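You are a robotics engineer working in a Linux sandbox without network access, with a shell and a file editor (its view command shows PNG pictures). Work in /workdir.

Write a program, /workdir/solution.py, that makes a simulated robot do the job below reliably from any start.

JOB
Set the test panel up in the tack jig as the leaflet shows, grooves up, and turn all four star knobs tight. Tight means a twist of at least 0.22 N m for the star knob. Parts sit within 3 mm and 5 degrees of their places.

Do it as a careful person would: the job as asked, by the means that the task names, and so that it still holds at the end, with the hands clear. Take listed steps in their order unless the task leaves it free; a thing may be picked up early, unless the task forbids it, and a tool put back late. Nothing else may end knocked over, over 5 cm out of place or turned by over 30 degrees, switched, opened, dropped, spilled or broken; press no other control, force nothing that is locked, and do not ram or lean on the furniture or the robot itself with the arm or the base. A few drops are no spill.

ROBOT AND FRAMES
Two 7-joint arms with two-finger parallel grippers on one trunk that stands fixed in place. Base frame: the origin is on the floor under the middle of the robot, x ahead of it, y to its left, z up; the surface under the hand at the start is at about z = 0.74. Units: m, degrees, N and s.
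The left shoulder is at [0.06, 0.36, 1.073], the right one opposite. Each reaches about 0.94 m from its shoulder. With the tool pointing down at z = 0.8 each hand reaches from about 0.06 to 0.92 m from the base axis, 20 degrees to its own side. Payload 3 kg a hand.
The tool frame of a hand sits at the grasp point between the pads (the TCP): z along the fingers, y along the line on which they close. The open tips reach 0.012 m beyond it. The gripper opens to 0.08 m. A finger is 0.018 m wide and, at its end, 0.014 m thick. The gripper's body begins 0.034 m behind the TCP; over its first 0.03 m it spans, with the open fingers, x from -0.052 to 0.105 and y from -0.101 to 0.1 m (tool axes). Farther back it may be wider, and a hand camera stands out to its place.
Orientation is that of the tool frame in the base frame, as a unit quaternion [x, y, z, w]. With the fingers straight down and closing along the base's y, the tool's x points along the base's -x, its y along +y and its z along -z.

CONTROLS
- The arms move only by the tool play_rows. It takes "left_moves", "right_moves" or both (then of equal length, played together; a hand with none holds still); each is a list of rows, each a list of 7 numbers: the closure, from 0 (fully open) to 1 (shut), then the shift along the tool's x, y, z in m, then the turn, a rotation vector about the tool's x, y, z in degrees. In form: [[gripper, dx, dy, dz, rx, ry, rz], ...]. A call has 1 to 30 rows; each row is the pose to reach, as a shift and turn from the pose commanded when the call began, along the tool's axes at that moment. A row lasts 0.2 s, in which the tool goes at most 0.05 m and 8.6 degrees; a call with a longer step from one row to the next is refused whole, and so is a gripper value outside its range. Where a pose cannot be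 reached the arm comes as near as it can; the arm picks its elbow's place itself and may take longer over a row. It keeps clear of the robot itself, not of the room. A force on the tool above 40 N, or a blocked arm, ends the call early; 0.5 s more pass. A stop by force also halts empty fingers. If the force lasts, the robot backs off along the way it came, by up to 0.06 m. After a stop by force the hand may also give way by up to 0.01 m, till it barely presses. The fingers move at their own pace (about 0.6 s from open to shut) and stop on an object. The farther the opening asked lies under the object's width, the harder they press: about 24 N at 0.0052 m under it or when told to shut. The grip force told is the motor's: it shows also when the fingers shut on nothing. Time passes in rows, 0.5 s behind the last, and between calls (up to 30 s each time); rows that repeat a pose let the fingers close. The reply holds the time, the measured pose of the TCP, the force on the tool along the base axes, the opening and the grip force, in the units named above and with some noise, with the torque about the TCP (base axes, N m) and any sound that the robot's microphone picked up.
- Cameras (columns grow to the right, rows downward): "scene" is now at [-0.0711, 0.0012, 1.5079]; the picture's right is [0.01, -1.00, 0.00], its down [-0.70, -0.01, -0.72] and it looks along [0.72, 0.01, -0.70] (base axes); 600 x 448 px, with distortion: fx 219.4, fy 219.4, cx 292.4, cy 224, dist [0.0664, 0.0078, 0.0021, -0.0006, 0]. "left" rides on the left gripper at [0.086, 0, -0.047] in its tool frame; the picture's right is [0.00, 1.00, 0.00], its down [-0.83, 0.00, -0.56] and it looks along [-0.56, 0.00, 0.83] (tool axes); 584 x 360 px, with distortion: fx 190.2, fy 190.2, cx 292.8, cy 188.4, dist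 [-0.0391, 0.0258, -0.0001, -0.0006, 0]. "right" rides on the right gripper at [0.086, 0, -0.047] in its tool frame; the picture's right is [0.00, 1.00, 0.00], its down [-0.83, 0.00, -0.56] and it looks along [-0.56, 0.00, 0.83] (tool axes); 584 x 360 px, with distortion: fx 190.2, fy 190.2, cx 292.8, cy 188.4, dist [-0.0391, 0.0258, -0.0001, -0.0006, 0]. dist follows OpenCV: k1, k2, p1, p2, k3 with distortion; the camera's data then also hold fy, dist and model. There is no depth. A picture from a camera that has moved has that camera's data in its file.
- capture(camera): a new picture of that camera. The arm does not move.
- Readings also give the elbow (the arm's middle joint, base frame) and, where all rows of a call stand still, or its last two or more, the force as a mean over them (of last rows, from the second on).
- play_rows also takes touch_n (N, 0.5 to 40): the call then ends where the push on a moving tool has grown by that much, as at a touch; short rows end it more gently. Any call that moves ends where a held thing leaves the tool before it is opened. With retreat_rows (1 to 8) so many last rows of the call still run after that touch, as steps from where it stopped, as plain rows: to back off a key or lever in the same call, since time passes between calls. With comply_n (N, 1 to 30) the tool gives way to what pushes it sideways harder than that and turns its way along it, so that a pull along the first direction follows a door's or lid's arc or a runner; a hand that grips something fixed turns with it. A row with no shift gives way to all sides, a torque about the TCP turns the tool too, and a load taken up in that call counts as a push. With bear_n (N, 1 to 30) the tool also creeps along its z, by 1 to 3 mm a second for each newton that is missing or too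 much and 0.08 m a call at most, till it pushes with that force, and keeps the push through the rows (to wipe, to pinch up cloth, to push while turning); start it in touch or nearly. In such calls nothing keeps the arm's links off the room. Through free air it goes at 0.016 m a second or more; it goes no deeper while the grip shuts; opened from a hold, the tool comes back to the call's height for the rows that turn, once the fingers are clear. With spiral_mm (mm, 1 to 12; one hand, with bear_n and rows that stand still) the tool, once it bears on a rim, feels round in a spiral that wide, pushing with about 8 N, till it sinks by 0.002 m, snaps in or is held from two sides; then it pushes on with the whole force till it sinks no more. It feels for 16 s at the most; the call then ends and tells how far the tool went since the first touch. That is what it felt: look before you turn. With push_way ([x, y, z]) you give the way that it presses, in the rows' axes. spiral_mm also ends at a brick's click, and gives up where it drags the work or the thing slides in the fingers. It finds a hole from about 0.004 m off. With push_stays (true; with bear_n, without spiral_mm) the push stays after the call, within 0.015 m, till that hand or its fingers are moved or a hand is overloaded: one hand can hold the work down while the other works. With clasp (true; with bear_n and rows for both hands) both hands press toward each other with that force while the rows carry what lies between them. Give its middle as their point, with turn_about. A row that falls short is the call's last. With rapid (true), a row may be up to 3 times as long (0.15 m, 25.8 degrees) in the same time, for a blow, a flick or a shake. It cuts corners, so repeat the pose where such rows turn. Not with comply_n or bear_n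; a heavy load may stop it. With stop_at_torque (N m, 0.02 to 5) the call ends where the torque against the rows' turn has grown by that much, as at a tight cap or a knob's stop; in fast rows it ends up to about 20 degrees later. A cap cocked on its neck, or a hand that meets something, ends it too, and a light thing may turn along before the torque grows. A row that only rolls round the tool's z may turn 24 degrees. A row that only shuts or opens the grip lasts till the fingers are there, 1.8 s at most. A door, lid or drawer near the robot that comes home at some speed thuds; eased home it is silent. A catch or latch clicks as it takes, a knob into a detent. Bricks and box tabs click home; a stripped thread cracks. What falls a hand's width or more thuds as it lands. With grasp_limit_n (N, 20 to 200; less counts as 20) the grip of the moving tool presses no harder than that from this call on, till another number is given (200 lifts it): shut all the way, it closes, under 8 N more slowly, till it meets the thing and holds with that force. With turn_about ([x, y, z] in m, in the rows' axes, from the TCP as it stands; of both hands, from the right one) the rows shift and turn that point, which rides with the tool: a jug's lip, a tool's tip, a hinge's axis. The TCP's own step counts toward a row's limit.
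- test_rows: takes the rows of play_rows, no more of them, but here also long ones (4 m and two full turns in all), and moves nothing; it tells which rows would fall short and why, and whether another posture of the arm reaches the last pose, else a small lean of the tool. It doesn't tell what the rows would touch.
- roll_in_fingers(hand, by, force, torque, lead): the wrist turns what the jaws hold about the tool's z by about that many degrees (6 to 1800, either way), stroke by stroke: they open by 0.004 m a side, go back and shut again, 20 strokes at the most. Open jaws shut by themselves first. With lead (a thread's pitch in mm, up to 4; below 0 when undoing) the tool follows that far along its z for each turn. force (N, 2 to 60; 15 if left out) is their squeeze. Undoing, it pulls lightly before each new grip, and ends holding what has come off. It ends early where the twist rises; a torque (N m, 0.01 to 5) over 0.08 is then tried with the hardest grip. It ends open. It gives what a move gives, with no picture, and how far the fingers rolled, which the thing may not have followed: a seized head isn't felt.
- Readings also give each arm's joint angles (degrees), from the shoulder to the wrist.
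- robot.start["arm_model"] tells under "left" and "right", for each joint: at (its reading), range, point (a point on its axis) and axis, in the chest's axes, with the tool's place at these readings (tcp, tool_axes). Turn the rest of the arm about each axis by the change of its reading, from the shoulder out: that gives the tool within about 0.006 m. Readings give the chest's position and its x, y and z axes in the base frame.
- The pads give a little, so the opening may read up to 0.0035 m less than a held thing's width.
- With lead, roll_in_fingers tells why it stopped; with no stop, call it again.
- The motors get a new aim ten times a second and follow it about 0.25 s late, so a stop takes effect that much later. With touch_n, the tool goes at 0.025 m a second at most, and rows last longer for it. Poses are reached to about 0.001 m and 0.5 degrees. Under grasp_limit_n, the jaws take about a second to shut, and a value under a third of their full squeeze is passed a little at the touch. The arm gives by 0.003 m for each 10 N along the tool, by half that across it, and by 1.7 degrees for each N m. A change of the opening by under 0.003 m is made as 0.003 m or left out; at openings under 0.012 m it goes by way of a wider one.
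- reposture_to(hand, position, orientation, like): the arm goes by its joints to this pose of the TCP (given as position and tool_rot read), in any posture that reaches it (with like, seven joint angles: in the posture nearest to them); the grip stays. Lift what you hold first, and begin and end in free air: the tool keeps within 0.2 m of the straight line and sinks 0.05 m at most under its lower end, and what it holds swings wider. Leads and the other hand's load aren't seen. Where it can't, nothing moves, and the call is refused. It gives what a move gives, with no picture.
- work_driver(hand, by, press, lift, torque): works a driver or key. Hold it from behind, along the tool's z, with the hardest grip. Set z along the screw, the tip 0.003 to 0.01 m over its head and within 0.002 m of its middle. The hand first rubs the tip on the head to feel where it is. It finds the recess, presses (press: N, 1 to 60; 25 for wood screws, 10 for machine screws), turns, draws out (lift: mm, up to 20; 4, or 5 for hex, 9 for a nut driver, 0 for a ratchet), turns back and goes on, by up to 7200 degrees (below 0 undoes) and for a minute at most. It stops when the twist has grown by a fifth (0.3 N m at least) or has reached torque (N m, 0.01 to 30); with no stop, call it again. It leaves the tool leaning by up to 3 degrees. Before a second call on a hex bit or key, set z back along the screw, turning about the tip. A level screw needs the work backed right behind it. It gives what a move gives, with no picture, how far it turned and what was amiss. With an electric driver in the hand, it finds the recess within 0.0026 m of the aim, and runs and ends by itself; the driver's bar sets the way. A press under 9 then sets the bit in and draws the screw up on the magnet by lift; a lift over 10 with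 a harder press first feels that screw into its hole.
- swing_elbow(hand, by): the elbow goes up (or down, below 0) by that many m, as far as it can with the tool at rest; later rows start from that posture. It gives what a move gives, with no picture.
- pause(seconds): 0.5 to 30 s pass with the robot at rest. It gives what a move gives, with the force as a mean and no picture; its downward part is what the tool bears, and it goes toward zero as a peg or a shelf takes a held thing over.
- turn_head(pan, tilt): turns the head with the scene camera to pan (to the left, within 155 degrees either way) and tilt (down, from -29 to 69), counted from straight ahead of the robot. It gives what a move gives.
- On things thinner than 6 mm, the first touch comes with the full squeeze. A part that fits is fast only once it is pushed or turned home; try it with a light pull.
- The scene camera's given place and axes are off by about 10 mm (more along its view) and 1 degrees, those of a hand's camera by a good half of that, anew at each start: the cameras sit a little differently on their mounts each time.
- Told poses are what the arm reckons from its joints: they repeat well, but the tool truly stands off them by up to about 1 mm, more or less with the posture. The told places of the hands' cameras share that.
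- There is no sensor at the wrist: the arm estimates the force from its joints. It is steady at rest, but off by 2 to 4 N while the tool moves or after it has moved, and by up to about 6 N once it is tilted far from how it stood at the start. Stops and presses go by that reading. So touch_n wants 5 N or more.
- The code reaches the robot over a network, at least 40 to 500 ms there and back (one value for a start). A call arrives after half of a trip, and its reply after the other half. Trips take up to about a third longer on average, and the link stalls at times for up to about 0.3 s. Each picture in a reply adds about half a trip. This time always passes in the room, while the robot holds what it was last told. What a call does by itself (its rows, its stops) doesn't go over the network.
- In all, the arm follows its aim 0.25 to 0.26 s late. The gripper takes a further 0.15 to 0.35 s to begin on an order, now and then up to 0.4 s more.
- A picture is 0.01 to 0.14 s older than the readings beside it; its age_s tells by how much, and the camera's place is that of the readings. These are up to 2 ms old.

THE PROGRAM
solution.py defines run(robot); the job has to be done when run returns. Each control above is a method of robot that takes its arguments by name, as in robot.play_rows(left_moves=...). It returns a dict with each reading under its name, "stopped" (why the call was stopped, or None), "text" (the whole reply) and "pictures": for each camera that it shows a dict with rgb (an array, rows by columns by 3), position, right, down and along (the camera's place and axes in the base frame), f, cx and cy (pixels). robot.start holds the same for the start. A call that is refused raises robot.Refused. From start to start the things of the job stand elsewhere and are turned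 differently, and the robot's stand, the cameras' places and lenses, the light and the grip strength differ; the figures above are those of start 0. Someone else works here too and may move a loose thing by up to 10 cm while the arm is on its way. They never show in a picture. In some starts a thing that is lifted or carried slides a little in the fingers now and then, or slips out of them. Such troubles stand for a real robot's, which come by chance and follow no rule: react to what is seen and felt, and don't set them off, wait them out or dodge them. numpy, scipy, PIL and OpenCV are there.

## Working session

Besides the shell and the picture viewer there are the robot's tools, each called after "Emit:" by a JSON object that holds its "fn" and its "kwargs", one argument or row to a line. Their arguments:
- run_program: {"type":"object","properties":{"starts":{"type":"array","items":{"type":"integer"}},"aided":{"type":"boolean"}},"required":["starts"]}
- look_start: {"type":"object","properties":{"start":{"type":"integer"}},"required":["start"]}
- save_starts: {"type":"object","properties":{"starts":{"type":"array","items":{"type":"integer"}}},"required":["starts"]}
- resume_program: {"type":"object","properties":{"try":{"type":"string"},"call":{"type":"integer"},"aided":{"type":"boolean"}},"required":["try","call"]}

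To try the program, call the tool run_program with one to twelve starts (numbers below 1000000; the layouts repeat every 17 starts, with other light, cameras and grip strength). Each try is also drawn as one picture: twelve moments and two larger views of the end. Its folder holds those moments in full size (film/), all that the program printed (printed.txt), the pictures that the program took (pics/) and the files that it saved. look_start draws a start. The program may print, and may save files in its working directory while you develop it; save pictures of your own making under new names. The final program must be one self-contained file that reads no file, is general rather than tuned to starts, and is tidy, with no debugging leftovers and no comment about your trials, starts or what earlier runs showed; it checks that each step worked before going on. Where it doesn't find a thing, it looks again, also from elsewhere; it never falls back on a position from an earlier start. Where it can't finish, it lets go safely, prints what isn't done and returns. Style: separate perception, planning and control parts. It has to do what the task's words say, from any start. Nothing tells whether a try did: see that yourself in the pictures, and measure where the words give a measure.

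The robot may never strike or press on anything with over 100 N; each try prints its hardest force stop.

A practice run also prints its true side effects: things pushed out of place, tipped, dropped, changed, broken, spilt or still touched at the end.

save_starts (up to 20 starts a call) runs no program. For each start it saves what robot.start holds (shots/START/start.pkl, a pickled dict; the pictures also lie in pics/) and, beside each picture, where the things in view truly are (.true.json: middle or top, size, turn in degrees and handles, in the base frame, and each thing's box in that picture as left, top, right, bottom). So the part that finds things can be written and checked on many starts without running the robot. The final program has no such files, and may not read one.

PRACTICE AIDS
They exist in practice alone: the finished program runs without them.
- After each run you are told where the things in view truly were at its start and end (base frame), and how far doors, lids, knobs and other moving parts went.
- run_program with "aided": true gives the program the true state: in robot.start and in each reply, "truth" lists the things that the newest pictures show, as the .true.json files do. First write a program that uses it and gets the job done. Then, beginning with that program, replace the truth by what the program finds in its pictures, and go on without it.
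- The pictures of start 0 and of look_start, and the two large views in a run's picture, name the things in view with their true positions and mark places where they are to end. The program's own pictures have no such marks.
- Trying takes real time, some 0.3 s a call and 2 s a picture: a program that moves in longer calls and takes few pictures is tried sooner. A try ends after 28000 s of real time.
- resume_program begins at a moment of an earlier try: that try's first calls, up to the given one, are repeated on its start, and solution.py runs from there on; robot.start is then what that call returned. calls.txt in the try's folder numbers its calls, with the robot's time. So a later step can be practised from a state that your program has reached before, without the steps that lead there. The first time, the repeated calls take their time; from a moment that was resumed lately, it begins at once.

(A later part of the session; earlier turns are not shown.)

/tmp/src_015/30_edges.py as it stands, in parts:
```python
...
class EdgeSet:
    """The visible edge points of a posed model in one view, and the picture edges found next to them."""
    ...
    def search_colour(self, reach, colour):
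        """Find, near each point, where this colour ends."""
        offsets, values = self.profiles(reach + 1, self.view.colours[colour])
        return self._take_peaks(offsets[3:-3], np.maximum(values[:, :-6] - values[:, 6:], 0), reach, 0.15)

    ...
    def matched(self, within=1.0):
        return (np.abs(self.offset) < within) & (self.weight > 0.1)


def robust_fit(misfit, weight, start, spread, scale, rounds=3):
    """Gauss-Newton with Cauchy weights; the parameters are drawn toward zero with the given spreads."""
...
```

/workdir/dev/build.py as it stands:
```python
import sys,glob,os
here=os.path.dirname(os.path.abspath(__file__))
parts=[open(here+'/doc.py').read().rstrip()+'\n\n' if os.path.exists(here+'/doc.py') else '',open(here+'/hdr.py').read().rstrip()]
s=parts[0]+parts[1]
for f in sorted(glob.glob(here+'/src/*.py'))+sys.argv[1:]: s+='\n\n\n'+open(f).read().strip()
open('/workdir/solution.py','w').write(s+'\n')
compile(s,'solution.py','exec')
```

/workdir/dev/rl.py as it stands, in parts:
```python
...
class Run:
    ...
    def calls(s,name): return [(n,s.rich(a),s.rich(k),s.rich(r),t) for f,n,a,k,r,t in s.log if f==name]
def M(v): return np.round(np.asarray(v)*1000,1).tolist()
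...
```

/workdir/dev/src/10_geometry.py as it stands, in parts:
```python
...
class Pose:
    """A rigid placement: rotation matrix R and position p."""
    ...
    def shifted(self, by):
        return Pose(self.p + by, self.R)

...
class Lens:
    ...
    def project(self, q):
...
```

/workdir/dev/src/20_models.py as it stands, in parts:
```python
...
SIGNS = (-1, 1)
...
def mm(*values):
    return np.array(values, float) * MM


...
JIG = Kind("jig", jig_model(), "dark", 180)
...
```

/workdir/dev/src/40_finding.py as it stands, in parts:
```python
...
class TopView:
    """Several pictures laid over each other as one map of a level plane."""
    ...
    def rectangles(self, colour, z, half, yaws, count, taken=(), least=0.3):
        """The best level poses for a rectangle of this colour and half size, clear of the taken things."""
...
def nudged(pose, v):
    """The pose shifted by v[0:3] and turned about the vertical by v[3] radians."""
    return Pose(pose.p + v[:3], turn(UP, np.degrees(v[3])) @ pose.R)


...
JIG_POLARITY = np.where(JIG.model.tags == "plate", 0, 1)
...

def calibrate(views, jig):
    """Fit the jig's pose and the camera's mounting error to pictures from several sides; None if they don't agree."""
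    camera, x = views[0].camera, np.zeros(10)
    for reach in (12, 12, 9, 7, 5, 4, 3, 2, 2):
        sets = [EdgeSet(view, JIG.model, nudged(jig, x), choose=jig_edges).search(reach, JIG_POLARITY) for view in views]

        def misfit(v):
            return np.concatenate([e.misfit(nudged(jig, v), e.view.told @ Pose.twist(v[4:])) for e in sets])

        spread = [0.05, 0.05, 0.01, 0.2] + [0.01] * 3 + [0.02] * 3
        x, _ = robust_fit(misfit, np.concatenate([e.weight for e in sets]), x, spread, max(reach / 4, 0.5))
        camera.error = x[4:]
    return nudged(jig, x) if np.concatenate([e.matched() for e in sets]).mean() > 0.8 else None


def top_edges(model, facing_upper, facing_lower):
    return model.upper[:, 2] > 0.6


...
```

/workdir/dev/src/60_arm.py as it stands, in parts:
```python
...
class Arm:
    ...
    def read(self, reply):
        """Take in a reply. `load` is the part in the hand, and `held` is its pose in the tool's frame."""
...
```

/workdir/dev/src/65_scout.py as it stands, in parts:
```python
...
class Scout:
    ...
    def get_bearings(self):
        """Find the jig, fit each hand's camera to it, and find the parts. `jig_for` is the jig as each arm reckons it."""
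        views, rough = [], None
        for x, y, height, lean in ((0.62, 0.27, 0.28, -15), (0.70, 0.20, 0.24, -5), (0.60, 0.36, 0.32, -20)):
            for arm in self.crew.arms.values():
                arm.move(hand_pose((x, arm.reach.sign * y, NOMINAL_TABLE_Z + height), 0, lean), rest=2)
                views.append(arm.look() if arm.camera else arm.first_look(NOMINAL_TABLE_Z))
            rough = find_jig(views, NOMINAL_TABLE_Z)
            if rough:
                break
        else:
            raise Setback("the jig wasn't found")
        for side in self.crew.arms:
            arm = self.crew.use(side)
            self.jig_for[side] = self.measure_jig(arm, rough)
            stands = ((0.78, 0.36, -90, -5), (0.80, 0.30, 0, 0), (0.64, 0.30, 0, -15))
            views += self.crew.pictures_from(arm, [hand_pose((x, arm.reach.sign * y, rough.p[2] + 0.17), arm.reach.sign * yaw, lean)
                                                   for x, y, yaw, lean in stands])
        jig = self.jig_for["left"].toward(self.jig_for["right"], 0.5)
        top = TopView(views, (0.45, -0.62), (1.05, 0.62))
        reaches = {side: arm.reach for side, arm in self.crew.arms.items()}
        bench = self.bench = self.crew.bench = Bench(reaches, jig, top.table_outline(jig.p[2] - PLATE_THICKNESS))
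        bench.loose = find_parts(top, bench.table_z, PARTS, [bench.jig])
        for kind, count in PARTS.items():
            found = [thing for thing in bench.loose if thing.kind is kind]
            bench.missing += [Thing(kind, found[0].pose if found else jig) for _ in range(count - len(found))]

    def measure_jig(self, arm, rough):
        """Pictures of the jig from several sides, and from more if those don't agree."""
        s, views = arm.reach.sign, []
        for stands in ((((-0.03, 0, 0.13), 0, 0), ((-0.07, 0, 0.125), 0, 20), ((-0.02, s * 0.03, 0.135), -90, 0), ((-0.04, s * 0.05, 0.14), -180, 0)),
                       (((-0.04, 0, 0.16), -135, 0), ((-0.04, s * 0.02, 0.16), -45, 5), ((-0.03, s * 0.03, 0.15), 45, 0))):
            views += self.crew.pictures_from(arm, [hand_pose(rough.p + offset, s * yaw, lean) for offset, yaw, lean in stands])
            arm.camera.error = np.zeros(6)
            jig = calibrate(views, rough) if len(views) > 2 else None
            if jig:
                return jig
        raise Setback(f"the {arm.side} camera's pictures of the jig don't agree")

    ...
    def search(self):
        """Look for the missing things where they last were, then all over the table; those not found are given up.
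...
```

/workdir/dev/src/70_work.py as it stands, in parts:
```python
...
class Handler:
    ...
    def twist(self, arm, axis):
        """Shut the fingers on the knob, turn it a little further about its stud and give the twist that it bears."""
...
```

```bash
cd /workdir/dev; cat src/60_arm.py; cat src/70_work.py
```

```text
# ======================================================================
# Control: the arms
# ======================================================================

NOMINAL_TABLE_Z = 0.74


class Setback(Exception):
    """A step didn't work out and has to be planned anew."""


class Arm:
    """Plays tool paths, given as poses in the base frame, and keeps the latest readings."""

    def __init__(self, robot, side):
        self.robot, self.side, self.reach = robot, side, Reach(robot.start, side)
        self.camera = None
        self.load, self.held = None, None
        self.read(robot.start)
        self.aim = self.pose
        self.closure = 1 - min(self.opening / MAX_OPENING, 1.0)
        self.easy_posture = robot.start[side + "_joint angles"]

    def read(self, reply):
        """Take in a reply. `load` is the part in the hand, and `held` is its pose in the tool's frame."""
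        self.pose = reading_pose(reply, self.side)
        self.force = np.array(reply[self.side + "_force"], float)
        self.torque = np.array(reply[self.side + "_torque"], float)
        self.opening = float(reply[self.side + "_opening"])
        self.is_wound_up = np.abs(reply[self.side + "_joint angles"][:3]).max() > 75
        self.stopped = reply.get("stopped") or ""
        if self.load:
            self.load.pose = self.pose @ self.held
            if self.opening < 0.006 or "left the tool" in self.stopped:
                name, self.load, self.aim = self.load.kind.name, None, self.pose
                raise Setback(f"the {name} slipped out of the fingers")

    def call(self, control, **arguments):
        try:
            reply = getattr(self.robot, control)(**arguments)
        except self.robot.Refused as refusal:
            raise Setback(f"the {self.side} arm refused a move: {refusal}") from None
        self.read(reply)
        return reply

    def first_look(self, table_z):
        """A picture at rest, which also tells where the camera is said to sit and what the table top looks like."""
        picture = self.robot.capture(camera=self.side)["pictures"][self.side]
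        self.camera = HandCamera(self.pose.inv() @ camera_pose(picture))
        view = View(picture, self.camera, self.opening)
        spots = np.stack(np.meshgrid(np.arange(0.58, 0.92, 0.01), np.arange(-0.5, 0.5, 0.01), [table_z]), -1).reshape(-1, 3)
        self.camera.table_tone = np.median(view.sample(view.project(spots[view.shows(spots)]), view.tone), axis=0)
        return view

    def look(self):
        picture = self.robot.capture(camera=self.side)["pictures"][self.side]
        return View(picture, self.camera, self.opening)

    def play(self, poses, free=True, **options):
        """Go through the poses, one to a row; tells whether all rows ran. Not free, the tool may be touching something."""
        poses = list(poses)
        while poses:
            count = 1
            while count < min(len(poses), 30) and self.aim.angle_to(poses[count]) < 150:
                count += 1
            steps = [self.aim.inv() @ pose for pose in poses[:count]]
            rows = [[self.closure, *step.p.tolist(), *Rotation.from_matrix(step.R).as_rotvec(degrees=True).tolist()]
                    for step in steps]
            self.call("play_rows", **{self.side + "_moves": rows}, **options)
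            self.aim, poses = poses[count - 1], poses[count:]
            astray = np.linalg.norm(self.aim.p - self.pose.p) > (0.005 if free and not poses else 0.012)
            if self.stopped or astray or self.aim.angle_to(self.pose) > 4:
                self.aim = self.pose
                return False
            if free:
                self.aim = self.aim.toward(self.pose, 0.3)
        return True

    def move(self, *goals, step=0.04, rest=1, **options):
        """Go to each goal in turn along straight lines, and rest at the last."""
        poses, start = [], self.aim
        for goal in goals:
            poses += self.reach.between(start, goal, step)
            start = goal
        return self.play(poses + [start] * rest, **options)

    def rise(self, by, rest=0):
        self.move(self.reach.drawn_in(self.aim.raised(by), self.reach.LEAST_SPARE - 0.002), step=0.02, rest=rest)

    def lower(self, tool, force=7, beyond=0.004):
        """Go down to the tool pose, or a little beyond, till something is touched; gives how far above it that was."""
        self.move(tool.raised(-beyond), step=0.003, rest=0, touch_n=force, free=False)
        return self.pose.p[2] - tool.p[2]

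    def press(self, poses, force, **options):
        """Go through the poses while bearing down with this force."""
        self.play(poses, free=False, bear_n=force, push_way=(-UP @ self.aim.R).tolist(), **options)
        self.aim = self.pose

    def intend_opening(self, opening):
        """Have the fingers go to this opening during the next move."""
        self.closure = float(np.clip(1 - opening / MAX_OPENING, 0, 1))

    def set_opening(self, opening):
        self.intend_opening(opening)
        self.play([self.aim] * 2)

    def let_go(self, opening):
        self.load, self.aim = None, self.pose
        self.set_opening(opening)
        self.rise(0.06, rest=2)

    def roll(self, degrees, **options):
        """Turn what is between the fingers stroke by stroke; gives the degrees rolled, and ends with the fingers open."""
        reply = self.call("roll_in_fingers", hand=self.side, by=min(degrees, 1800), force=15, **options)
        self.aim = self.pose
        self.intend_opening(self.opening)
        return abs(reply.get("fingers rolled") or 0.0)

    def unwind(self, pose):
        """Go to a pose in free air by the joints, into a posture like the one at the start."""
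        self.call("reposture_to", hand=self.side, position=pose.p.tolist(),
                  orientation=Rotation.from_matrix(pose.R).as_quat().tolist(), like=list(self.easy_posture))
        self.aim = self.pose


class Crew:
    """The two arms over the bench: one works while the other waits aside."""

    def __init__(self, robot):
        self.arms = {side: Arm(robot, side) for side in ("left", "right")}
        self.busy = set(self.arms)
        self.bench = None

    def use(self, side):
        """The arm on this side, with the other one out of its way."""
        for other in self.busy - {side}:
            self.park(self.arms[other])
        self.busy.add(side)
        return self.arms[side]

    @staticmethod
    def waiting_pose(arm):
        return hand_pose((0.64, arm.reach.sign * 0.54, NOMINAL_TABLE_Z + 0.19))

    def park(self, arm):
        arm.intend_opening(MAX_OPENING)
        self.travel(arm, self.waiting_pose(arm))
        if arm.is_wound_up:
            arm.unwind(self.waiting_pose(arm).raised(0.04))
        self.busy.discard(arm.side)

    def travel(self, arm, goal):
        """Up, over whatever lies in the way, and down to the goal. A load is carried low and gently."""
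        for attempt in range(2 if arm.load else 3):
            if attempt == 2:
                arm.rise(max(NOMINAL_TABLE_Z + 0.27 - arm.pose.p[2], 0.01), rest=2)
                arm.unwind(self.waiting_pose(arm).raised(0.04))
            if arm.move(*self.way(arm, goal, 0.02 * (attempt > 0)), goal, step=0.025 if arm.load else 0.04, rest=2):
                return
            note('  SHORT', arm.stopped, M(goal.p - arm.pose.p), round(goal.angle_to(arm.pose)))
        arm.reach.failed.append(goal)
        raise Setback(f"the {arm.side} arm didn't get where it was to go")

    def way(self, arm, goal, extra):
        """Waypoints that keep the hand and its load clear of all that is known, and well clear while something is missing."""
        if not self.bench:
            return []
        bench, body = self.bench, gripper_model(round(arm.opening, 2)).cloud[::3]
        if not arm.load:
            return bench.obstacles().route(arm.reach, arm.aim, goal, body, extra + (0.055 if bench.missing else 0.02))
        body = np.vstack([body[body[:, 2] > -0.11], arm.held(arm.load.kind.model.cloud[::2])])
        detours = () if arm.load.kind in (PIN, KNOB) else bench.detours(arm.aim.p, goal.p)
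        return bench.obstacles(arm.load).route(arm.reach, arm.aim, goal, body, extra + 0.012, detours, bench.peril)

    def picture_from(self, arm, pose):
        self.travel(arm, pose)
        return arm.look()

    def pictures_from(self, arm, poses):
        """Pictures from those of the poses that the arm gets to."""
        views = []
        for pose in poses:
            with suppress(Setback):
                views.append(self.picture_from(arm, pose))
        return views
# ======================================================================
# Control: handling the parts
# ======================================================================

PITCH = 0.00125
PROOF_TWIST = 0.5
SEATED = 0.0012
LEEWAY = {TAB: 0.0025, BACKING: 0.0025, PIN: 0.005, KNOB: 0.0015}
NUDGES = mm((0, 0, 0), (0, 1.3, 0), (0, -1.3, 0), (1.3, 0, 0), (-1.3, 0, 0), (0, 2.6, 0), (0, -2.6, 0))


class Handler:
    """Carries out planned moves. Each raises a Setback where a check fails, with the hand empty and clear."""

    def __init__(self, crew, scout):
        self.crew, self.scout, self.bench = crew, scout, scout.bench

    def carry_out(self, move):
        arm = self.crew.use(move.side)
        try:
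            if isinstance(move, Drag):
                self.drag(arm, move)
            elif move.slot:
                self.fit(arm, move)
            else:
                self.take(arm, move)
                self.set_down(arm, move.leave)
        except Setback:
            self.bench.doubt(move.thing)
            if arm.load:
                self.put_aside(arm, move)
            else:
                arm.rise(0.04)
            raise

    def put_aside(self, arm, move):
        """Get rid of the load safely: on a free spot, else where it was taken, else on what lies under it."""
        thing = arm.load
        for stand in self.bench.lay_by(move):
            with suppress(Setback):
                self.set_down(arm, stand) if arm.load else None
        with suppress(Setback):
            if arm.load:
                arm.lower(arm.aim.raised(self.bench.table_z - thing.pose(thing.kind.model.corners)[:, 2].min()))
                arm.let_go(move.take.opening)
        arm.rise(0.02)

    def take(self, arm, move):
        """Grip the part, see that it is between the pads as planned, and lift it."""
        thing, bench = move.thing, self.bench
        thing.pose = move.take.part
        arm.intend_opening(move.take.opening)
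        self.scout.sight(arm, thing, move.take.tool.raised(HOVER))
        tool = thing.pose @ move.grip.tool
        try:
            arm.move(tool.raised(0.04), rest=0)
            if not arm.move(tool, step=0.01, touch_n=12) and not arm.move(tool, step=0.003, touch_n=12):
                raise Setback(f"the fingers didn't get down beside the {thing.kind.name}")
            arm.set_opening(0.0)
            if not -0.005 < arm.opening - move.grip.width < 0.003:
                raise Setback(f"the grip missed the {thing.kind.name}")
            held, planned = arm.pose.inv() @ thing.pose, move.grip.tool.inv()
            held = Pose((held.p[0], planned.p[1], held.p[2]), planned.R)
            thing.pose = arm.pose @ held
            if thing.kind.is_long and not thing.sure and not end_shows(thing, arm.look(), bench.bodies(thing)):
                raise Setback(f"the {thing.kind.name} isn't between the pads as it should be")
        except Setback:
            arm.reach.failed.append(tool)
            arm.let_go(move.take.opening)
            raise
        arm.load, arm.held, thing.sure = thing, held, False
        arm.move(arm.aim.raised(0.02), step=0.01, rest=0)

    def look_at_load(self, arm):
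        """Take a picture and correct the load's pose in the hand by it."""
        view, before = arm.look(), arm.held
        arm.held = find_held(arm.load.kind, arm.held, view, self.bench.things(arm.load), self.bench.table_z)
        note(' held', D(arm.held @ before.inv()), truth_near(arm.load.kind, view.tool @ arm.held), 'open', arm.opening)
        return view

    def set_down(self, arm, stand):
        """Put the load on the table. Unless it is left upright, it has to be looked for again."""
        thing = arm.load
        self.crew.travel(arm, (stand.part @ arm.held.inv()).raised(0.022 if stand.part.p[2] > self.bench.table_z + 0.001 else 0.012))
        self.look_at_load(arm)
        tool = stand.part @ arm.held.inv()
        short = arm.lower(tool, beyond=0.016)
        if short > 0.002:
            short = arm.lower(tool, 12)
        if short > 0.005 and thing.kind is PIN:
            arm.press([arm.aim] * 3, 8, spiral_mm=3)
        note('  set down', M(short))
        pose = Pose((*thing.pose.p[:2], stand.part.p[2]), stand.part.R)
        arm.let_go(stand.opening)
        thing.pose = pose
        if short > 0.003 or not thing.is_upright:
            self.bench.doubt(thing)

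    def drag(self, arm, move):
        """Slide a part along under the finger tips, or roll it over; then it has to be looked for again."""
        thing = move.thing
        arm.intend_opening(move.press.width)
        self.scout.sight(arm, thing, (thing.pose @ move.press.tool).raised(0.05))
        tool = thing.pose @ move.press.tool
        arm.move(tool.raised(0.008), rest=0)
        short = arm.lower(tool, beyond=0.006)
        if short > 0.002:
            short = arm.lower(tool, 12, beyond=0.006)
        if abs(short) > 0.004:
            raise Setback(f"the finger tips didn't meet the top of the {thing.kind.name}")
        way = [arm.aim] * 3
        for shift in move.shifts:
            way += arm.reach.between(way[-1], way[0].shifted(shift), 0.01)
        arm.press(way + way[-1:], move.force)
        thing.pose, thing.sure = thing.pose.shifted((arm.pose.p - tool.p) * (1, 1, 0)), False
        arm.rise(0.05, rest=2)
        if not thing.is_upright:
            self.bench.doubt(thing)
            return
        seen = refit(thing.kind, thing.pose, [arm.look()], self.bench.bodies(thing))
        note(' dragged', round(seen.score, 2), D(thing.pose.inv() @ seen.pose))
        if seen.score < 0.3:
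            raise Setback(f"the {thing.kind.name} didn't come along")
        thing.pose = seen.pose

    def fit(self, arm, move):
        """Take a part, bring it into its slot, let go and see that it sits there."""
        slot, bench = move.slot, self.bench
        self.take(arm, move)
        self.insert(arm, move)
        if slot.kind is KNOB:
            self.start_thread(arm)
        arm.let_go(move.leave.opening)
        bench.forget(move.thing)
        move.thing.pose = (bench.jig.pose @ slot.place).raised(0.001 * (slot.kind is KNOB))
        bench.fitted[slot] = move.thing
        self.scout.confirm(arm, slot)

    def insert(self, arm, move):
        """Bring the load over its slot and let it down, a little to one side or another if it doesn't go in."""
        slot, jig = move.slot, self.scout.jig_for[arm.side]
        place = self.bench.jig.pose.inv() @ move.leave.part
        early = place.p[2] - slot.place.p[2]
        depth, aside = slot.entry - early, slot.place.R @ mm(1.5, 0, 0) * (slot.kind is SILL)
        over = (jig @ place.shifted(aside) @ arm.held.inv()).raised(depth + 0.008)
        if slot.kind is PIN:
            over = over.shifted(jig.R @ (np.sign(place.p[0]) * 0.004, 0, 0))
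            self.crew.travel(arm, over.raised(0.04))
            arm.move(over, step=0.01, rest=2, touch_n=15)
        else:
            self.crew.travel(arm, over)
        nudge = np.zeros(3)
        for attempt, usual_nudge in enumerate(NUDGES):
            tool, high_end = self.line_up(arm, move, place)
            nudge = nudge - mm(0, high_end, 0) if attempt and high_end else usual_nudge
            spot = tool.shifted(jig.R @ (aside + nudge))
            arm.move(spot.raised(depth + 0.003), step=0.005)
            short = self.seat(arm, spot, slot.kind, early)
            if short < LEEWAY.get(slot.kind, 0.003):
                break
            clear = max(depth + 0.004 - short * (not slot.kind.is_long), 0.003)
            arm.move(arm.pose.raised(clear), step=0.005, rest=2, free=False)
            if slot.kind is KNOB and attempt % 3 == 0:
                self.feel_slide(arm, spot.raised(depth))
        else:
            arm.reach.failed.append(tool)
            raise Setback(f"{slot} doesn't go in")
        if slot.kind is SILL:
            spot = spot.shifted(-jig.R @ aside)
            arm.move(arm.aim.raised(0.0015), Pose((*spot.p[:2], arm.aim.p[2] + 0.001), spot.R), step=0.001, free=False)
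            arm.lower(spot)
            note('  slide', M(arm.pose.p - tool.p), arm.force)

    def line_up(self, arm, move, place):
        """From a picture over the slot: the tool's pose that brings the load to its place, and which end has swung up (0 for none)."""
        bench, kind, jig = self.bench, move.slot.kind, self.scout.jig_for[arm.side]
        view = self.look_at_load(arm)
        load = view.tool @ arm.held
        jig = fit_jig(jig, view, bench.bodies(move.thing)[1:] + [(kind.model, load)])
        tool, swing = jig @ place @ arm.held.inv(), arm.held.angle_to(move.grip.tool.inv())
        if abs(arm.opening - move.grip.width + 0.001) > 0.0045 or swing > 12 or swing > 2.5 and not (
                arm.reach.allows(tool) and bench.obstacles(move.thing).clearance(tool, move.leave.opening) > 0):
            raise Setback(f"the {kind.name} has shifted in the fingers")
        lengthwise = jig.R.T @ load.R[:, 1]
        return tool, np.sign(lengthwise[1] * lengthwise[2]) * (abs(lengthwise[2]) > 0.04)

    def feel_slide(self, arm, on_tip):
        """Find how far the knob has slid down in the fingers, by setting the rim of its hub on the stud's tip."""
        height, on_tip = arm.aim.p[2] - on_tip.p[2], on_tip.shifted(on_tip.R[:, 1] * 0.005)
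        arm.move(on_tip.raised(height + 0.002), step=0.005)
        slide = arm.lower(on_tip, beyond=0.007)
        note('  felt', M(slide))
        arm.held = arm.held.shifted(-UP @ on_tip.R * slide)
        arm.move(arm.pose.raised(0.005), step=0.005, rest=2, free=False)

    def seat(self, arm, tool, kind, early):
        """Let the load down, push if it stops short, and then feel round for the way in; gives how far short it ends."""
        beyond = 0.002 if kind is PIN and early > 0.001 else 0.004
        short = arm.lower(tool, 7, beyond)
        note('  lower', M(arm.pose.p - tool.p), arm.force)
        if short > SEATED and kind is not KNOB:
            short = arm.lower(tool, 14, beyond)
            note('  firm', M(arm.pose.p - tool.p), arm.force)
        if short > SEATED and kind in (BACKING, TAB, PIN, CLAMP) and early < 0.001:
            arm.press([arm.aim] * 3, 8, spiral_mm=3)
            short = arm.pose.p[2] - tool.p[2]
            note('  spiral', M(arm.pose.p - tool.p), arm.force, arm.stopped[28:60])
        return short

    def start_thread(self, arm):
        """Screw the knob that is held on its stud's tip most of the way down, and try it with a light pull."""
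        start, arm.load = arm.pose, None
        for _ in range(3):
            self.spin(arm, 1800)
            arm.set_opening(0.0)
            if arm.opening < 0.025:
                arm.let_go(0.05)
                raise Setback("the star knob came off its stud")
            low = arm.aim
            arm.move(low.raised(0.006), step=0.002, touch_n=10, free=False)
            rise = arm.pose.p[2] - low.p[2]
            note('  pull', M(rise), arm.force, arm.opening)
            arm.lower(low, 10, 0.0) if rise > 0.004 else arm.move(low, step=0.002, free=False)
            if rise < 0.004:
                return
            arm.set_opening(0.046)
            arm.move(Pose(start.p, arm.aim.R))

    def spin(self, arm, degrees):
        """Screw the knob between the fingers down by so many degrees, or till it comes up tight."""
        start, rolled = arm.pose, 0.0
        for _ in range(6):
            rolled += arm.roll(degrees - rolled, torque=0.35, lead=PITCH / MM)
            note('  roll', round(rolled), arm.stopped[:40], M(arm.pose.p - start.p))
            if "nothing" in arm.stopped:
                return
            tight = "torque asked" in arm.stopped
            arm.move(Pose(start.p - UP * PITCH * rolled / 360, arm.aim.R))
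            if tight or degrees - rolled < 20:
                return

    def twist(self, arm, axis):
        """Shut the fingers on the knob, turn it a little further about its stud and give the twist that it bears."""
        idle = arm.torque[2]
        arm.set_opening(0.0)
        for _ in range(16):
            arm.play([arm.aim.turned(UP, -0.8, axis)] * 2, free=False)
            if arm.torque[2] - idle > PROOF_TWIST:
                break
        note('   twist', round(arm.torque[2] - idle, 2), arm.opening)
        return arm.torque[2] - idle

    def tighten(self, slot):
        """Turn a knob that is on its stud till it bears the proof twist; tells whether it did so from the first."""
        bench, knob = self.bench, self.bench.fitted[slot]
        side, stand = bench.knob_stand(slot)
        if stand is None:
            raise Setback(f"no hand gets at {slot}")
        arm, jig = self.crew.use(side), self.scout.jig_for[side]
        tool, axis = jig @ bench.jig.pose.inv() @ stand.tool, jig(slot.place.p)
        for attempt in range(5):
            arm.intend_opening(stand.opening)
            seen = best_fit((KNOB,), jig @ slot.place, [self.crew.picture_from(arm, tool.raised(0.04))], bench.bodies(knob))
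            note('tighten', slot, side, round(seen.score, 2), truth_near(KNOB, seen.pose))
            reached = arm.move(tool.turned(UP, wrap(seen.pose.yaw - stand.part.yaw, 60), axis), step=0.01, rest=2, touch_n=15)
            twist = self.twist(arm, axis) if reached else 0.0
            there, arm.aim = arm.opening > 0.025, arm.pose
            arm.set_opening(stand.opening)
            if reached and there and twist < PROOF_TWIST:
                self.spin(arm, 1080)
            arm.let_go(stand.opening)
            if not there:
                bench.doubt(knob)
                raise Setback(f"{slot} isn't on its stud")
            if twist >= PROOF_TWIST:
                knob.pose = bench.jig.pose @ slot.place
                return attempt == 0
        raise Setback(f"{slot} doesn't come up tight")


# ======================================================================
# Control: the job
# ======================================================================

MOVES_PER_SLOT = 16


class Job:
    """Works through the leaflet, planning each move from what the bench holds at that moment."""

    def __init__(self, robot):
        self.crew = Crew(robot)
        self.scout = Scout(self.crew)
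        self.tight = set()

    def do(self):
        self.scout.get_bearings()
        self.finish()

    def finish(self):
        bench, handler = self.scout.bench, Handler(self.crew, self.scout)
        for _ in range(4):
            self.fill_slots(bench, handler)
            try:
                self.tighten_knobs(bench, handler)
            except Setback as setback:
                print(f"Setback: {setback}")
                note('SETBACK', setback)
                continue
            for end in SIGNS:
                self.scout.review_fitted(self.scout.look_round(bench.jig.pose((0, end * 0.07, 0))))
            if not bench.open_slots():
                return

    def fill_slots(self, bench, handler):
        tries = Counter()
        self.scout.search()
        while bench.open_slots():
            slot = bench.open_slots()[0]
            tries[slot] += 1
            if tries[slot] > MOVES_PER_SLOT:
                raise Setback(f"{slot} couldn't be fitted")
            move = bench.next_move(slot)
            note(describe(self, slot, move))
            try:
                handler.carry_out(move) if move else self.look_again(bench, slot, tries)
            except Setback as setback:
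                print(f"Setback: {setback}")
                note('SETBACK', setback)
            self.scout.search()
            self.tight.clear()

    def look_again(self, bench, slot, tries):
        """With no move in sight for a slot, have the parts for it looked for afresh."""
        tries[slot] += MOVES_PER_SLOT // 3
        things = [thing for thing in bench.loose if thing.kind is slot.kind or bench.is_astray(thing)]
        for thing in things:
            bench.doubt(thing)
        if not any(thing.kind is slot.kind for thing in things):
            bench.missing.append(Thing(slot.kind, bench.jig.pose))

    def tighten_knobs(self, bench, handler):
        """Go round the knobs till all are found tight, as turning one may ease its fellow."""
        slots = [slot for slot in bench.slots if slot.kind is KNOB]
        for _ in range(4):
            for slot in slots:
                if slot not in self.tight:
                    if not handler.tighten(slot):
                        self.tight -= {other for other in slots if other.place.p[0] == slot.place.p[0]}
                    self.tight.add(slot)
            slots.reverse()

    def left_undone(self):
        bench = self.scout.bench
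        slots = bench.slots if bench else leaflet()
        return ([f"{slot} isn't fitted" for slot in slots if not bench or slot not in bench.fitted]
                + [f"{slot} isn't tight" for slot in slots if slot.kind is KNOB and slot not in self.tight])


def run(robot):
    job = Job(robot)
    try:
        job.do()
    except Setback as setback:
        print(f"Giving up: {setback}")
    for side in sorted(job.crew.busy):
        with suppress(Setback):
            job.crew.park(job.crew.arms[side])
    undone = job.left_undone()
    print("Not done: " + "; ".join(undone) if undone else "The panel is set up and all four knobs are tight.")
```

```bash
cd /workdir/dev; cat > t_cal3.py <<'EOF'
from rl import *
import sys,time,os
cases=[]
for d in sorted(glob.glob('/workdir/runs/0[23][0-9]_start*')):
    if not os.path.exists(d+'/log.pkl'): continue
    name=os.path.basename(d)
    try: r=Run(name); cs=r.calls('calibrate')
    except Exception as e: continue
    for n,a,k,res,t in cs:
        views,rough=a[:2]
        e=views[0].camera.error
        print(name,n,len(views),M(rough.p-(.755,.05,.76)),round(rough.yaw),'|',res and M(res.p-(.755,.05,.76)),M(e[:3]),np.degrees(e[3:]).round(1).tolist())
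        cases.append((name,n))
print(len(cases))
EOF
python t_cal3.py | tail -100 | cut -c1-130
```

```text
022_start27 13 4 [0.0, -10.0, 0.0] 0 | [0.3, 0.2, -1.0] [4.0, -2.5, 6.9] [0.4, 0.1, -0.4]
022_start27 28 4 [0.0, -10.0, 0.0] 0 | [0.3, 0.1, -1.4] [0.4, 0.3, -8.3] [-0.2, 0.4, 0.3]
022_start29 13 4 [-2.5, 5.0, 0.0] 0 | [-0.8, 0.3, -0.3] [-4.6, -1.6, -1.1] [-0.2, -0.1, 0.0]
022_start29 28 4 [-2.5, 5.0, 0.0] 0 | [-0.4, 0.1, -0.6] [-2.3, 0.2, 4.8] [-0.4, 0.7, -0.2]
022_start30 13 4 [-5.0, 0.0, 0.0] 0 | [0.4, -0.2, -0.4] [3.1, 4.9, 4.0] [0.1, -0.6, 0.3]
022_start30 28 4 [-5.0, 0.0, 0.0] 0 | [0.2, -0.1, -1.2] [-6.4, 1.6, 8.7] [-0.1, -0.3, 0.0]
022_start32 13 4 [-7.5, 2.5, 0.0] 0 | [-0.6, 0.4, -0.0] [1.9, 0.9, 3.4] [-1.1, -0.3, 0.4]
022_start32 28 4 [-7.5, 2.5, 0.0] 0 | [0.1, -0.2, -1.6] [-5.9, 1.2, 1.0] [0.3, 0.4, -0.3]
022_start39 13 4 [0.0, 12.5, 0.0] 0 | [0.1, 1.0, -0.4] [-1.9, -0.7, -12.1] [0.1, 0.0, 0.4]
022_start39 28 4 [0.0, 12.5, 0.0] 0 | [0.8, -0.6, 0.5] [-3.6, -0.8, -7.4] [-0.0, 0.8, -0.2]
022_start40 13 4 [-5.0, 5.0, 0.0] 0 | [0.2, 0.1, -1.0] [0.2, 2.5, 4.1] [-0.1, -0.7, -0.0]
022_start40 28 4 [-5.0, 5.0, 0.0] 0 | [-0.1, 0.4, -1.5] [-0.8, 0.2, 5.0] [-0.2, -0.2, -0.3]
022_start41 13 4 [-10.0, 5.0, 0.0] 0 | [-0.4, 0.1, 0.5] [0.2, 6.1, -3.6] [-0.4, -0.6, -0.2]
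022_start41 28 4 [-10.0, 5.0, 0.0] 0 | [-0.2, -0.5, -0.5] [-0.6, 0.6, 10.7] [-0.4, -0.2, 0.2]
022_start42 13 4 [-5.0, -12.5, 0.0] 0 | None [3.7, 4.1, 10.5] [-0.4, 0.9, -0.0]
022_start42 19 7 [-5.0, -12.5, 0.0] 0 | [0.2, -0.1, 0.5] [3.7, 4.1, 10.5] [-0.4, 0.9, -0.0]
022_start42 34 4 [-5.0, -12.5, 0.0] 0 | [0.0, -0.1, -0.3] [3.6, -1.3, -3.0] [0.0, -0.1, 0.0]
024_start43 13 4 [-2.5, 0.0, 0.0] 0 | [-0.0, -1.9, -0.7] [-4.0, -5.4, -3.2] [-0.7, 0.4, -0.5]
024_start43 28 4 [-2.5, 0.0, 0.0] 0 | [-0.0, 0.0, 0.4] [-3.6, 4.8, -5.9] [0.6, 0.4, -0.1]
024_start44 13 4 [-5.0, 2.5, 0.0] 0 | [-0.0, 0.6, -0.4] [-1.2, 0.7, -0.5] [0.0, -0.1, -0.9]
024_start44 28 4 [-5.0, 2.5, 0.0] 0 | [-0.2, 0.0, 0.2] [0.8, 4.8, 7.4] [0.7, 0.4, 0.1]
024_start45 13 4 [0.0, 0.0, 0.0] 0 | [0.2, -0.8, 0.2] [0.4, 0.4, -1.9] [-0.3, 0.2, 0.6]
024_start45 28 4 [0.0, 0.0, 0.0] 0 | [-0.0, 0.8, 0.3] [-1.0, -2.2, -6.5] [-0.0, -0.6, -0.9]
024_start46 13 4 [0.0, -5.0, 0.0] 0 | [-1.1, -0.7, -1.4] [7.7, 2.1, -18.8] [0.8, -0.1, 0.4]
024_start46 28 4 [0.0, -5.0, 0.0] 0 | [-0.7, -0.1, -1.5] [6.6, -4.3, -8.6] [0.1, 0.2, -0.3]
030_start47 13 4 [-10.0, -5.0, 0.0] 0 | [-0.5, -0.8, 1.2] [2.5, 4.9, -2.3] [-0.3, -0.1, 0.0]
030_start47 28 4 [-10.0, -5.0, 0.0] 0 | [-0.4, -0.4, 0.2] [-0.3, 3.0, -3.9] [-0.3, 0.7, -0.1]
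030_start48 13 4 [-2.5, -7.5, 0.0] -3 | [-0.4, -1.3, 1.1] [3.0, -3.7, 8.5] [-0.4, 0.1, 0.6]
030_start48 28 4 [-2.5, -7.5, 0.0] -3 | [0.3, 0.1, -1.1] [0.2, -1.4, -4.1] [-0.1, -0.2, -0.0]
030_start49 13 4 [-5.0, 0.0, 0.0] 0 | [0.6, 0.4, -0.1] [-1.1, 4.6, -0.2] [-0.1, 0.2, 0.9]
030_start49 28 4 [-5.0, 0.0, 0.0] 0 | [0.5, 1.0, 0.9] [-0.1, 6.4, -4.4] [-0.2, 0.2, -0.0]
030_start50 13 4 [-5.0, 5.0, 0.0] 0 | [-1.0, -0.7, -0.0] [-1.6, 1.1, -9.6] [0.6, -0.1, -0.3]
030_start50 28 4 [-5.0, 5.0, 0.0] 0 | [0.1, -1.2, -0.7] [1.5, 0.3, -1.7] [-0.3, 0.3, 0.8]
030_start51 13 4 [0.0, 0.0, 0.0] 0 | [-0.8, 0.1, -0.9] [1.7, 0.3, -6.1] [-0.1, 0.2, 0.1]
030_start51 28 4 [0.0, 0.0, 0.0] 0 | [-0.2, 0.3, -0.1] [0.9, 1.2, 9.0] [0.6, 0.7, -0.1]
030_start52 13 4 [-10.0, -2.5, 0.0] 0 | [-0.5, -0.5, -1.3] [-1.2, 2.6, -6.3] [-0.2, 0.7, 0.4]
030_start52 28 4 [-10.0, -2.5, 0.0] 0 | [-0.0, -0.1, -1.2] [1.5, 5.8, -0.0] [-0.4, 0.0, 0.4]
031_start53 13 4 [-2.5, -7.5, 0.0] 0 | [-0.5, 0.3, 0.2] [4.2, 4.5, 10.7] [0.0, 0.2, -0.0]
031_start53 28 4 [-2.5, -7.5, 0.0] 0 | [-0.2, 0.2, -0.3] [-0.1, 1.3, 8.2] [0.5, 0.1, 0.2]
031_start54 13 4 [-2.5, -5.0, 0.0] 0 | [0.3, 0.5, -1.0] [-3.3, 0.9, 12.1] [-0.6, 0.4, 0.4]
031_start54 28 4 [-2.5, -5.0, 0.0] 0 | [-0.3, 0.4, -0.9] [6.2, 1.8, 4.4] [0.1, 0.5, -0.1]
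031_start55 13 4 [-10.0, 0.0, 0.0] 0 | [-1.1, -0.9, -0.6] [-0.7, 0.8, 0.3] [0.0, -0.4, -0.4]
031_start55 28 4 [-10.0, 0.0, 0.0] 0 | [-0.1, -1.3, 0.4] [-1.6, 9.9, 1.1] [-0.4, 0.3, -0.3]
031_start56 13 4 [-7.5, 5.0, 0.0] 0 | [-1.5, -0.6, -0.5] [-0.5, 2.5, -8.7] [-0.1, 0.3, 0.3]
031_start56 28 4 [-7.5, 5.0, 0.0] 0 | None [-6.4, 5.0, 13.9] [-0.5, 0.3, -0.6]
031_start56 34 7 [-7.5, 5.0, 0.0] 0 | [-0.6, 0.6, -0.5] [-6.4, 5.0, 13.9] [-0.5, 0.3, -0.6]
032_start53 13 4 [-2.5, -7.5, 0.0] 0 | [-0.5, 0.3, 0.2] [4.2, 4.5, 10.6] [0.0, 0.2, 0.0]
032_start53 28 4 [-2.5, -7.5, 0.0] 0 | [-0.1, 0.2, -0.5] [-0.0, 1.2, 8.4] [0.5, 0.1, 0.3]
032_start54 13 4 [-2.5, -5.0, 0.0] 0 | [0.2, 0.2, -0.2] [-2.8, 1.3, 11.4] [-0.5, 0.2, 0.7]
032_start54 28 4 [-2.5, -5.0, 0.0] 0 | [-0.5, 0.5, -1.3] [5.6, 1.4, 4.6] [0.0, 0.6, -0.2]
032_start55 13 4 [-10.0, 0.0, 0.0] 0 | [-1.1, -1.0, -1.4] [-0.5, 0.1, 0.8] [-0.0, -0.6, -0.3]
032_start55 28 4 [-10.0, 0.0, 0.0] 0 | [-0.1, -1.5, -0.7] [-0.9, 9.3, 1.9] [-0.4, 0.1, -0.1]
032_start56 13 4 [-7.5, 5.0, 0.0] 0 | [-1.5, -0.6, -0.7] [-0.5, 2.3, -8.5] [-0.1, 0.3, 0.3]
032_start56 28 4 [-7.5, 5.0, 0.0] 0 | None [-6.1, 4.9, 13.8] [-0.5, 0.2, -0.5]
032_start56 34 7 [-7.5, 5.0, 0.0] 0 | [-0.6, 0.5, -0.3] [-6.1, 4.9, 13.8] [-0.5, 0.2, -0.5]
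035_start57 13 4 [-10.0, -7.5, 0.0] 0 | [0.5, -0.2, 0.7] [-1.6, 1.6, 13.1] [0.1, 0.8, -0.3]
035_start57 28 4 [-10.0, -7.5, 0.0] 0 | None [1.9, -10.0, 4.3] [-0.5, 0.2, 0.3]
035_start57 34 7 [-10.0, -7.5, 0.0] 0 | None [1.9, -10.0, 4.3] [-0.5, 0.2, 0.3]
035_start58 13 4 [0.0, 2.5, 0.0] 0 | [0.6, 0.4, -0.3] [1.6, 0.2, -3.6] [-0.2, -0.3, 0.2]
035_start58 28 4 [0.0, 2.5, 0.0] 0 | [0.0, 0.3, 0.2] [0.9, -3.6, 2.5] [0.0, -0.2, 0.1]
035_start59 13 4 [-2.5, 7.5, 0.0] 0 | [0.7, -0.1, 0.9] [-0.8, 3.9, -0.1] [0.2, -0.6, -0.1]
035_start59 28 4 [-2.5, 7.5, 0.0] 0 | [-0.3, 0.5, 0.1] [3.4, -4.9, -14.4] [0.2, 0.0, -0.2]
035_start60 13 4 [-5.0, 7.5, 0.0] 0 | [-0.8, 0.5, 0.4] [1.1, 0.1, 0.1] [-0.1, -0.6, 0.3]
035_start60 28 4 [-5.0, 7.5, 0.0] 0 | [-0.3, 0.2, -1.0] [3.2, 3.2, 2.5] [0.1, 0.7, 0.4]
035_start61 13 4 [-2.5, -2.5, 0.0] -3 | [-0.4, -0.6, 0.1] [2.4, -6.6, -7.5] [-0.0, 0.1, -1.1]
035_start61 28 4 [-2.5, -2.5, 0.0] -3 | [0.7, -0.0, 0.1] [-2.2, 3.7, 2.2] [-0.0, 0.1, 0.0]
66
```

```bash
cd /workdir/dev; cat > t_cal4.py <<'EOF'
from rl import *
import sys,time,os
rng=np.random.default_rng(int(sys.argv[1]))
def refine(views,jig,x,reaches):
    camera=views[0].camera; camera.error=x[4:]
    for reach in reaches:
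        sets = [EdgeSet(view, JIG.model, nudged(jig, x), choose=jig_edges).search(reach, JIG_POLARITY) for view in views]
        def misfit(v): return np.concatenate([e.misfit(nudged(jig, v), e.view.told @ Pose.twist(v[4:])) for e in sets])
        x, _ = robust_fit(misfit, np.concatenate([e.weight for e in sets]), x, [0.05, 0.05, 0.01, 0.2] + [0.01] * 3 + [0.02] * 3, max(reach / 4, 0.5))
        camera.error = x[4:]
    return x,np.concatenate([e.matched() for e in sets]).mean()
def old(views,jig): return refine(views,jig,np.zeros(10),(12, 12, 9, 7, 5, 4, 3, 2, 2))
def plate_start(views,jig):
    views[0].camera.error=np.zeros(6)
    corners=np.array([(a*0.11,b*0.14,0) for a in SIGNS for b in SIGNS])
    seen=[]
    for view in views:
        top=TopView([view],jig.p[:2]-0.2,jig.p[:2]+0.2)
        seen.append(top.rectangles(JIG.colour,jig.p[2],(0.11,0.14),jig.yaw+np.arange(-4.5,5,1.5),1,least=0.1)[0])
    def misfit(v):
        return np.concatenate([(view.project(nudged(jig,v)(corners*0.6),view.told@Pose.twist(v[4:]))-view.project(s(corners*0.6),view.told)).ravel() for view,s in zip(views,seen)])
    x,_=robust_fit(misfit,np.ones(len(views)*8),np.zeros(10),[0.05, 0.05, 0.003, 0.2] + [0.01] * 3 + [0.01] * 3,5,5)
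    return x
def newA(views,jig): return refine(views,jig,plate_start(views,jig),(12, 9, 7, 5, 4, 3, 2, 2))
def newB(views,jig):
    camera=views[0].camera; x=np.zeros(10); camera.error=x[4:]
    def rim(model,u,l): return (model.upper[:,2]>0.99)&(model.tags=='plate')
    for reach in (30,20,14):
        sets=[EdgeSet(view,JIG.model,nudged(jig,x),choose=lambda m,u,l:m.tags=='plate',rim_only=True).search_colour(reach,JIG.colour) for view in views]
        def misfit(v): return np.concatenate([e.misfit(nudged(jig, v), e.view.told @ Pose.twist(v[4:])) for e in sets])
        x, _ = robust_fit(misfit, np.concatenate([e.weight for e in sets]), x, [0.05, 0.05, 0.003, 0.2] + [0.01] * 3 + [0.01] * 3, max(reach / 4, 0.5))
        camera.error = x[4:]
    return refine(views,jig,x,(9, 7, 5, 4, 3, 2, 2))
methods=[old,newA,newB]; score=Counter(); N=0
for d in sorted(glob.glob('/workdir/runs/03[025]_start*')+glob.glob('/workdir/runs/02[24]_start*')):
    if not os.path.exists(d+'/log.pkl'): continue
    name=os.path.basename(d); r=Run(name)
    for n,a,k,res,t in r.calls('calibrate'):
        views,rough=a[:2]
        if len(views)>4: continue
        cam=views[0].camera; e0=np.array(cam.error)
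        line=f'{name} {n}'
        for rep in range(2):
            jig=rough
            if rep:
                if res is None: continue
                d=Pose.twist(e0)@Pose.twist(rng.normal(size=6)*[.007,.007,.012,.012,.012,.012])
                for v in views: v.told=v.told@d
                cam.told=cam.told@d
                jig=nudged(res,rng.normal(size=4)*[.008,.008,0,.03])
            N+=1
            for m in methods:
                x,q=m(views,jig); ok=np.linalg.norm(nudged(jig,x).p-(.755,.05,.76))<0.003 and q>0.8; score[m.__name__]+=ok
                line+=f' {q:.2f}'+('' if ok else '!')
            line+=' |'
        if '!' in line: print(line,flush=True)
print(N,score)
EOF
time python t_cal4.py 1
```

```text
022_start27 28 0.99 0.99 0.99 | 0.99 0.45! 0.99 |
022_start29 28 0.99 0.99 0.99 | 0.50! 0.99 0.59! |
022_start32 13 1.00 1.00 1.00 | 1.00 0.29! 1.00 |
022_start39 13 1.00 1.00 1.00 | 1.00 0.25! 1.00 |
022_start41 13 0.99 0.99 0.99 | 0.28! 0.21! 0.33! |
022_start42 13 0.54! 0.99 0.99 |
024_start43 13 0.98 0.98 0.98 | 0.98 0.59! 0.98 |
024_start43 28 0.99 0.99 0.99 | 0.27! 0.99 0.99 |
024_start45 13 0.99 0.99 0.99 | 0.49! 0.99 0.99 |
024_start45 28 0.99 0.99 0.99 | 0.50! 0.83! 0.99 |
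024_start46 28 0.99 0.99 0.99 | 0.99 0.59! 0.99 |
030_start47 13 0.99 0.99 0.99 | 0.61! 0.42! 0.99 |
030_start48 13 1.00 0.34! 1.00 | 1.00 1.00 1.00 |
030_start48 28 0.99 0.99 0.99 | 0.99 0.25! 0.99 |
030_start49 13 0.99 0.99 0.99 | 0.28! 0.21! 0.99 |
030_start51 13 1.00 1.00 1.00 | 0.56! 0.50! 1.00 |
030_start52 28 1.00 1.00 1.00 | 1.00 0.26! 1.00 |
032_start53 13 0.99 0.99 0.99 | 0.30! 0.99 0.99 |
032_start53 28 0.99 0.99 0.99 | 0.99 0.24! 0.99 |
032_start54 13 0.99 0.99 0.99 | 0.49! 0.99 0.99 |
032_start55 28 1.00 1.00 1.00 | 0.44! 1.00 1.00 |
032_start56 13 1.00 1.00 1.00 | 0.31! 0.22! 1.00 |
032_start56 28 0.55! 1.00 1.00 |
035_start57 13 1.00 0.25! 1.00 | 1.00 1.00 1.00 |
035_start57 28 0.51! 1.00 1.00 |
035_start60 28 1.00 1.00 1.00 | 0.54! 1.00 1.00 |
035_start61 28 1.00 1.00 1.00 | 0.25! 0.26! 0.27! |
105 Counter({'newB': np.int64(102), 'old': np.int64(88), 'newA': np.int64(88)})
real	2m9.711s
user	2m24.196s
sys	0m2.697s
```

```bash
cd /workdir/dev; grep -n -i -E "DROP|Setback|Not found|Giving" ../runs/035_start58*/printed.txt | cut -c1-200 | head -40; cat x_stress.py
```

```text
1:Setback: the sill plank slipped out of the fingers
2:Setback: the stop pin slipped out of the fingers
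3:Setback: the stop pin slipped out of the fingers
4:Setback: the stop pin slipped out of the fingers
5:Setback: the stop pin slipped out of the fingers
6:Not found: stop pin
7:Not found: stop pin
8:Not found: stop pin
9:Giving up: the near right stop pin couldn't be fitted
# ---- dev only: let go of the load at random to exercise the recovery
RNG=[None]; FUSE=[None]; CHANCE=0.25
_call=Arm.call; _take=Handler.take
def take(self,arm,move):
    if RNG[0] is None: RNG[0]=np.random.default_rng(int(abs(arm.robot.start['left_position'][1])*1e4)+SEED)
    _take(self,arm,move)
    FUSE[0]=int(RNG[0].integers(2,24)) if RNG[0].random()<CHANCE*(1 if move.take.part.tilt<3 else 0.3) else None
def call(self,control,**k):
    key=self.side+'_moves'
    if control=='play_rows' and self.load and FUSE[0] is not None and len(k)==1:
        rows=k[key]
        if FUSE[0]<len(rows):
            n=FUSE[0]; FUSE[0]=None; loose=1-(self.opening+0.007)/0.08
            rows=rows[:n]+[[loose,*r[1:]] for r in rows[n:n+2]]
            self.robot.play_rows(**{key:rows+rows[-1:]})
            rep=dict(self.robot.play_rows(**{key:[[1,0,0,0,0,0,0]]*2}))
            note('  DROP',self.load.kind.name,M(rep[self.side+'_position']),rep[self.side+'_opening'])
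            self.read(rep); self.aim=self.pose; rep['stopped']='regripped'; self.stopped='regripped'; return rep
        FUSE[0]-=len(rows)
    return _call(self,control,**k)
Arm.call=call; Handler.take=take
SEED=2
def no_tighten(self,bench,handler): self.tight={s for s in bench.slots if s.kind is KNOB}
Job.tighten_knobs=no_tighten
```

```bash
cd /workdir/dev; python - <<'EOF'
p='src/40_finding.py'; s=open(p).read()
a=s.index('def calibrate(views, jig):'); b=s.index('def top_edges(')
s=s[:a]+'''def plate_edges(model, facing_upper, facing_lower):
    return model.tags == "plate"


def fit_mount(views, jig):
    """Fit the jig's pose and the camera's mounting error: first by the plate's dark outline, then by all edges."""
    camera, x = views[0].camera, np.zeros(10)
    camera.error = x[4:]
    for reach in (30, 20, 14, 9, 7, 5, 4, 3, 2, 2):
        if reach > 10:
            sets = [EdgeSet(view, JIG.model, nudged(jig, x), (), plate_edges, True).search_colour(reach, JIG.colour) for view in views]
            spread = [0.05, 0.05, 0.003, 0.2] + [0.01] * 6
        else:
            sets = [EdgeSet(view, JIG.model, nudged(jig, x), (), jig_edges).search(reach, JIG_POLARITY) for view in views]
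            spread = [0.05, 0.05, 0.01, 0.2] + [0.01] * 3 + [0.02] * 3

        def misfit(v):
            return np.concatenate([e.misfit(nudged(jig, v), e.view.told @ Pose.twist(v[4:])) for e in sets])

        x, _ = robust_fit(misfit, np.concatenate([e.weight for e in sets]), x, spread, max(reach / 4, 0.5))
        camera.error = x[4:]
    return nudged(jig, x), np.concatenate([e.matched() for e in sets]).mean()


def calibrate(views, rough):
    """The jig's pose, with the camera's mounting error set so that all the pictures agree on it; None if they don't."""
    for shift in mm((0, 0, 0), (12, 0, 0), (-12, 0, 0), (0, 12, 0), (0, -12, 0), (0, 0, 12), (0, 0, -12)):
        jig, agreement = fit_mount(views, rough.shifted(shift))
        if agreement > 0.88:
            return jig
    return None


'''+s[b:]
open(p,'w').write(s)
p='src/65_scout.py'; s=open(p).read()
s=s.replace('''            self.jig_for[side] = self.measure_jig(arm, rough)
''','''            rough = self.jig_for[side] = self.measure_jig(arm, rough)
''').replace('''            arm.camera.error = np.zeros(6)
''','')
open(p,'w').write(s)
s=open('t_cal4.py').read()
s=s.replace("methods=[old,newA,newB]","""def new(views,jig):
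    j=calibrate(views,jig)
    return (np.r_[j.p-jig.p,0],1) if j else (np.zeros(4),0)
methods=[new]""")
open('t_cal4.py','w').write(s)
EOF
cat lib.py | head -20; python build.py x_dev.py; (python t_cal4.py 1 & python t_cal4.py 2; wait)
```

```text
import glob,pickle,json,os
_here=os.path.dirname(os.path.abspath(__file__))
exec(open(_here+'/hdr.py').read())
for _f in sorted(glob.glob(_here+'/src/*.py')): exec(compile(open(_f).read(),_f,'exec'))
def note(*a): pass
TOLD=Pose((0.0857,0,-0.0471),np.array([[0,-0.8264,-0.5631],[1,0,0],[0,-0.5631,0.8264]]))
_u,_s,_v=np.linalg.svd(TOLD.R);TOLD.R=_u@_v
def draw(view,sets=(),scale=3,crop=None,gain=1.3,flip=True,pts=()):
    im=cv2.resize(np.clip(view.rgb*gain,0,255).astype(np.uint8),None,fx=scale,fy=scale,interpolation=cv2.INTER_CUBIC)
    f=lambda p:tuple(np.round((p+0.5)*scale-0.5).astype(int))
    for e in sets:
        for k,p in enumerate(e.pixels):
            ok=hasattr(e,'offset') and e.weight[k]>0.1 and abs(e.offset[k])<1
            cv2.circle(im,f(p),1,(0,255,0) if ok else (255,0,0),-1)
    for p in pts: cv2.circle(im,f(p),1,(0,255,255),-1)
    if crop is not None:
        x0,y0,x1,y1=[int(c*scale) for c in crop]; im=im[max(y0,0):y1,max(x0,0):x1]
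    return np.ascontiguousarray(im[::-1,::-1] if flip else im)
def save(ims,cols=2,name='m'):
    h=max(i.shape[0] for i in ims);w=max(i.shape[1] for i in ims)
105 Counter({'new': 105})
035_start61 28 1.00 | 0.00! |
105 Counter({'new': np.int64(104)})
```

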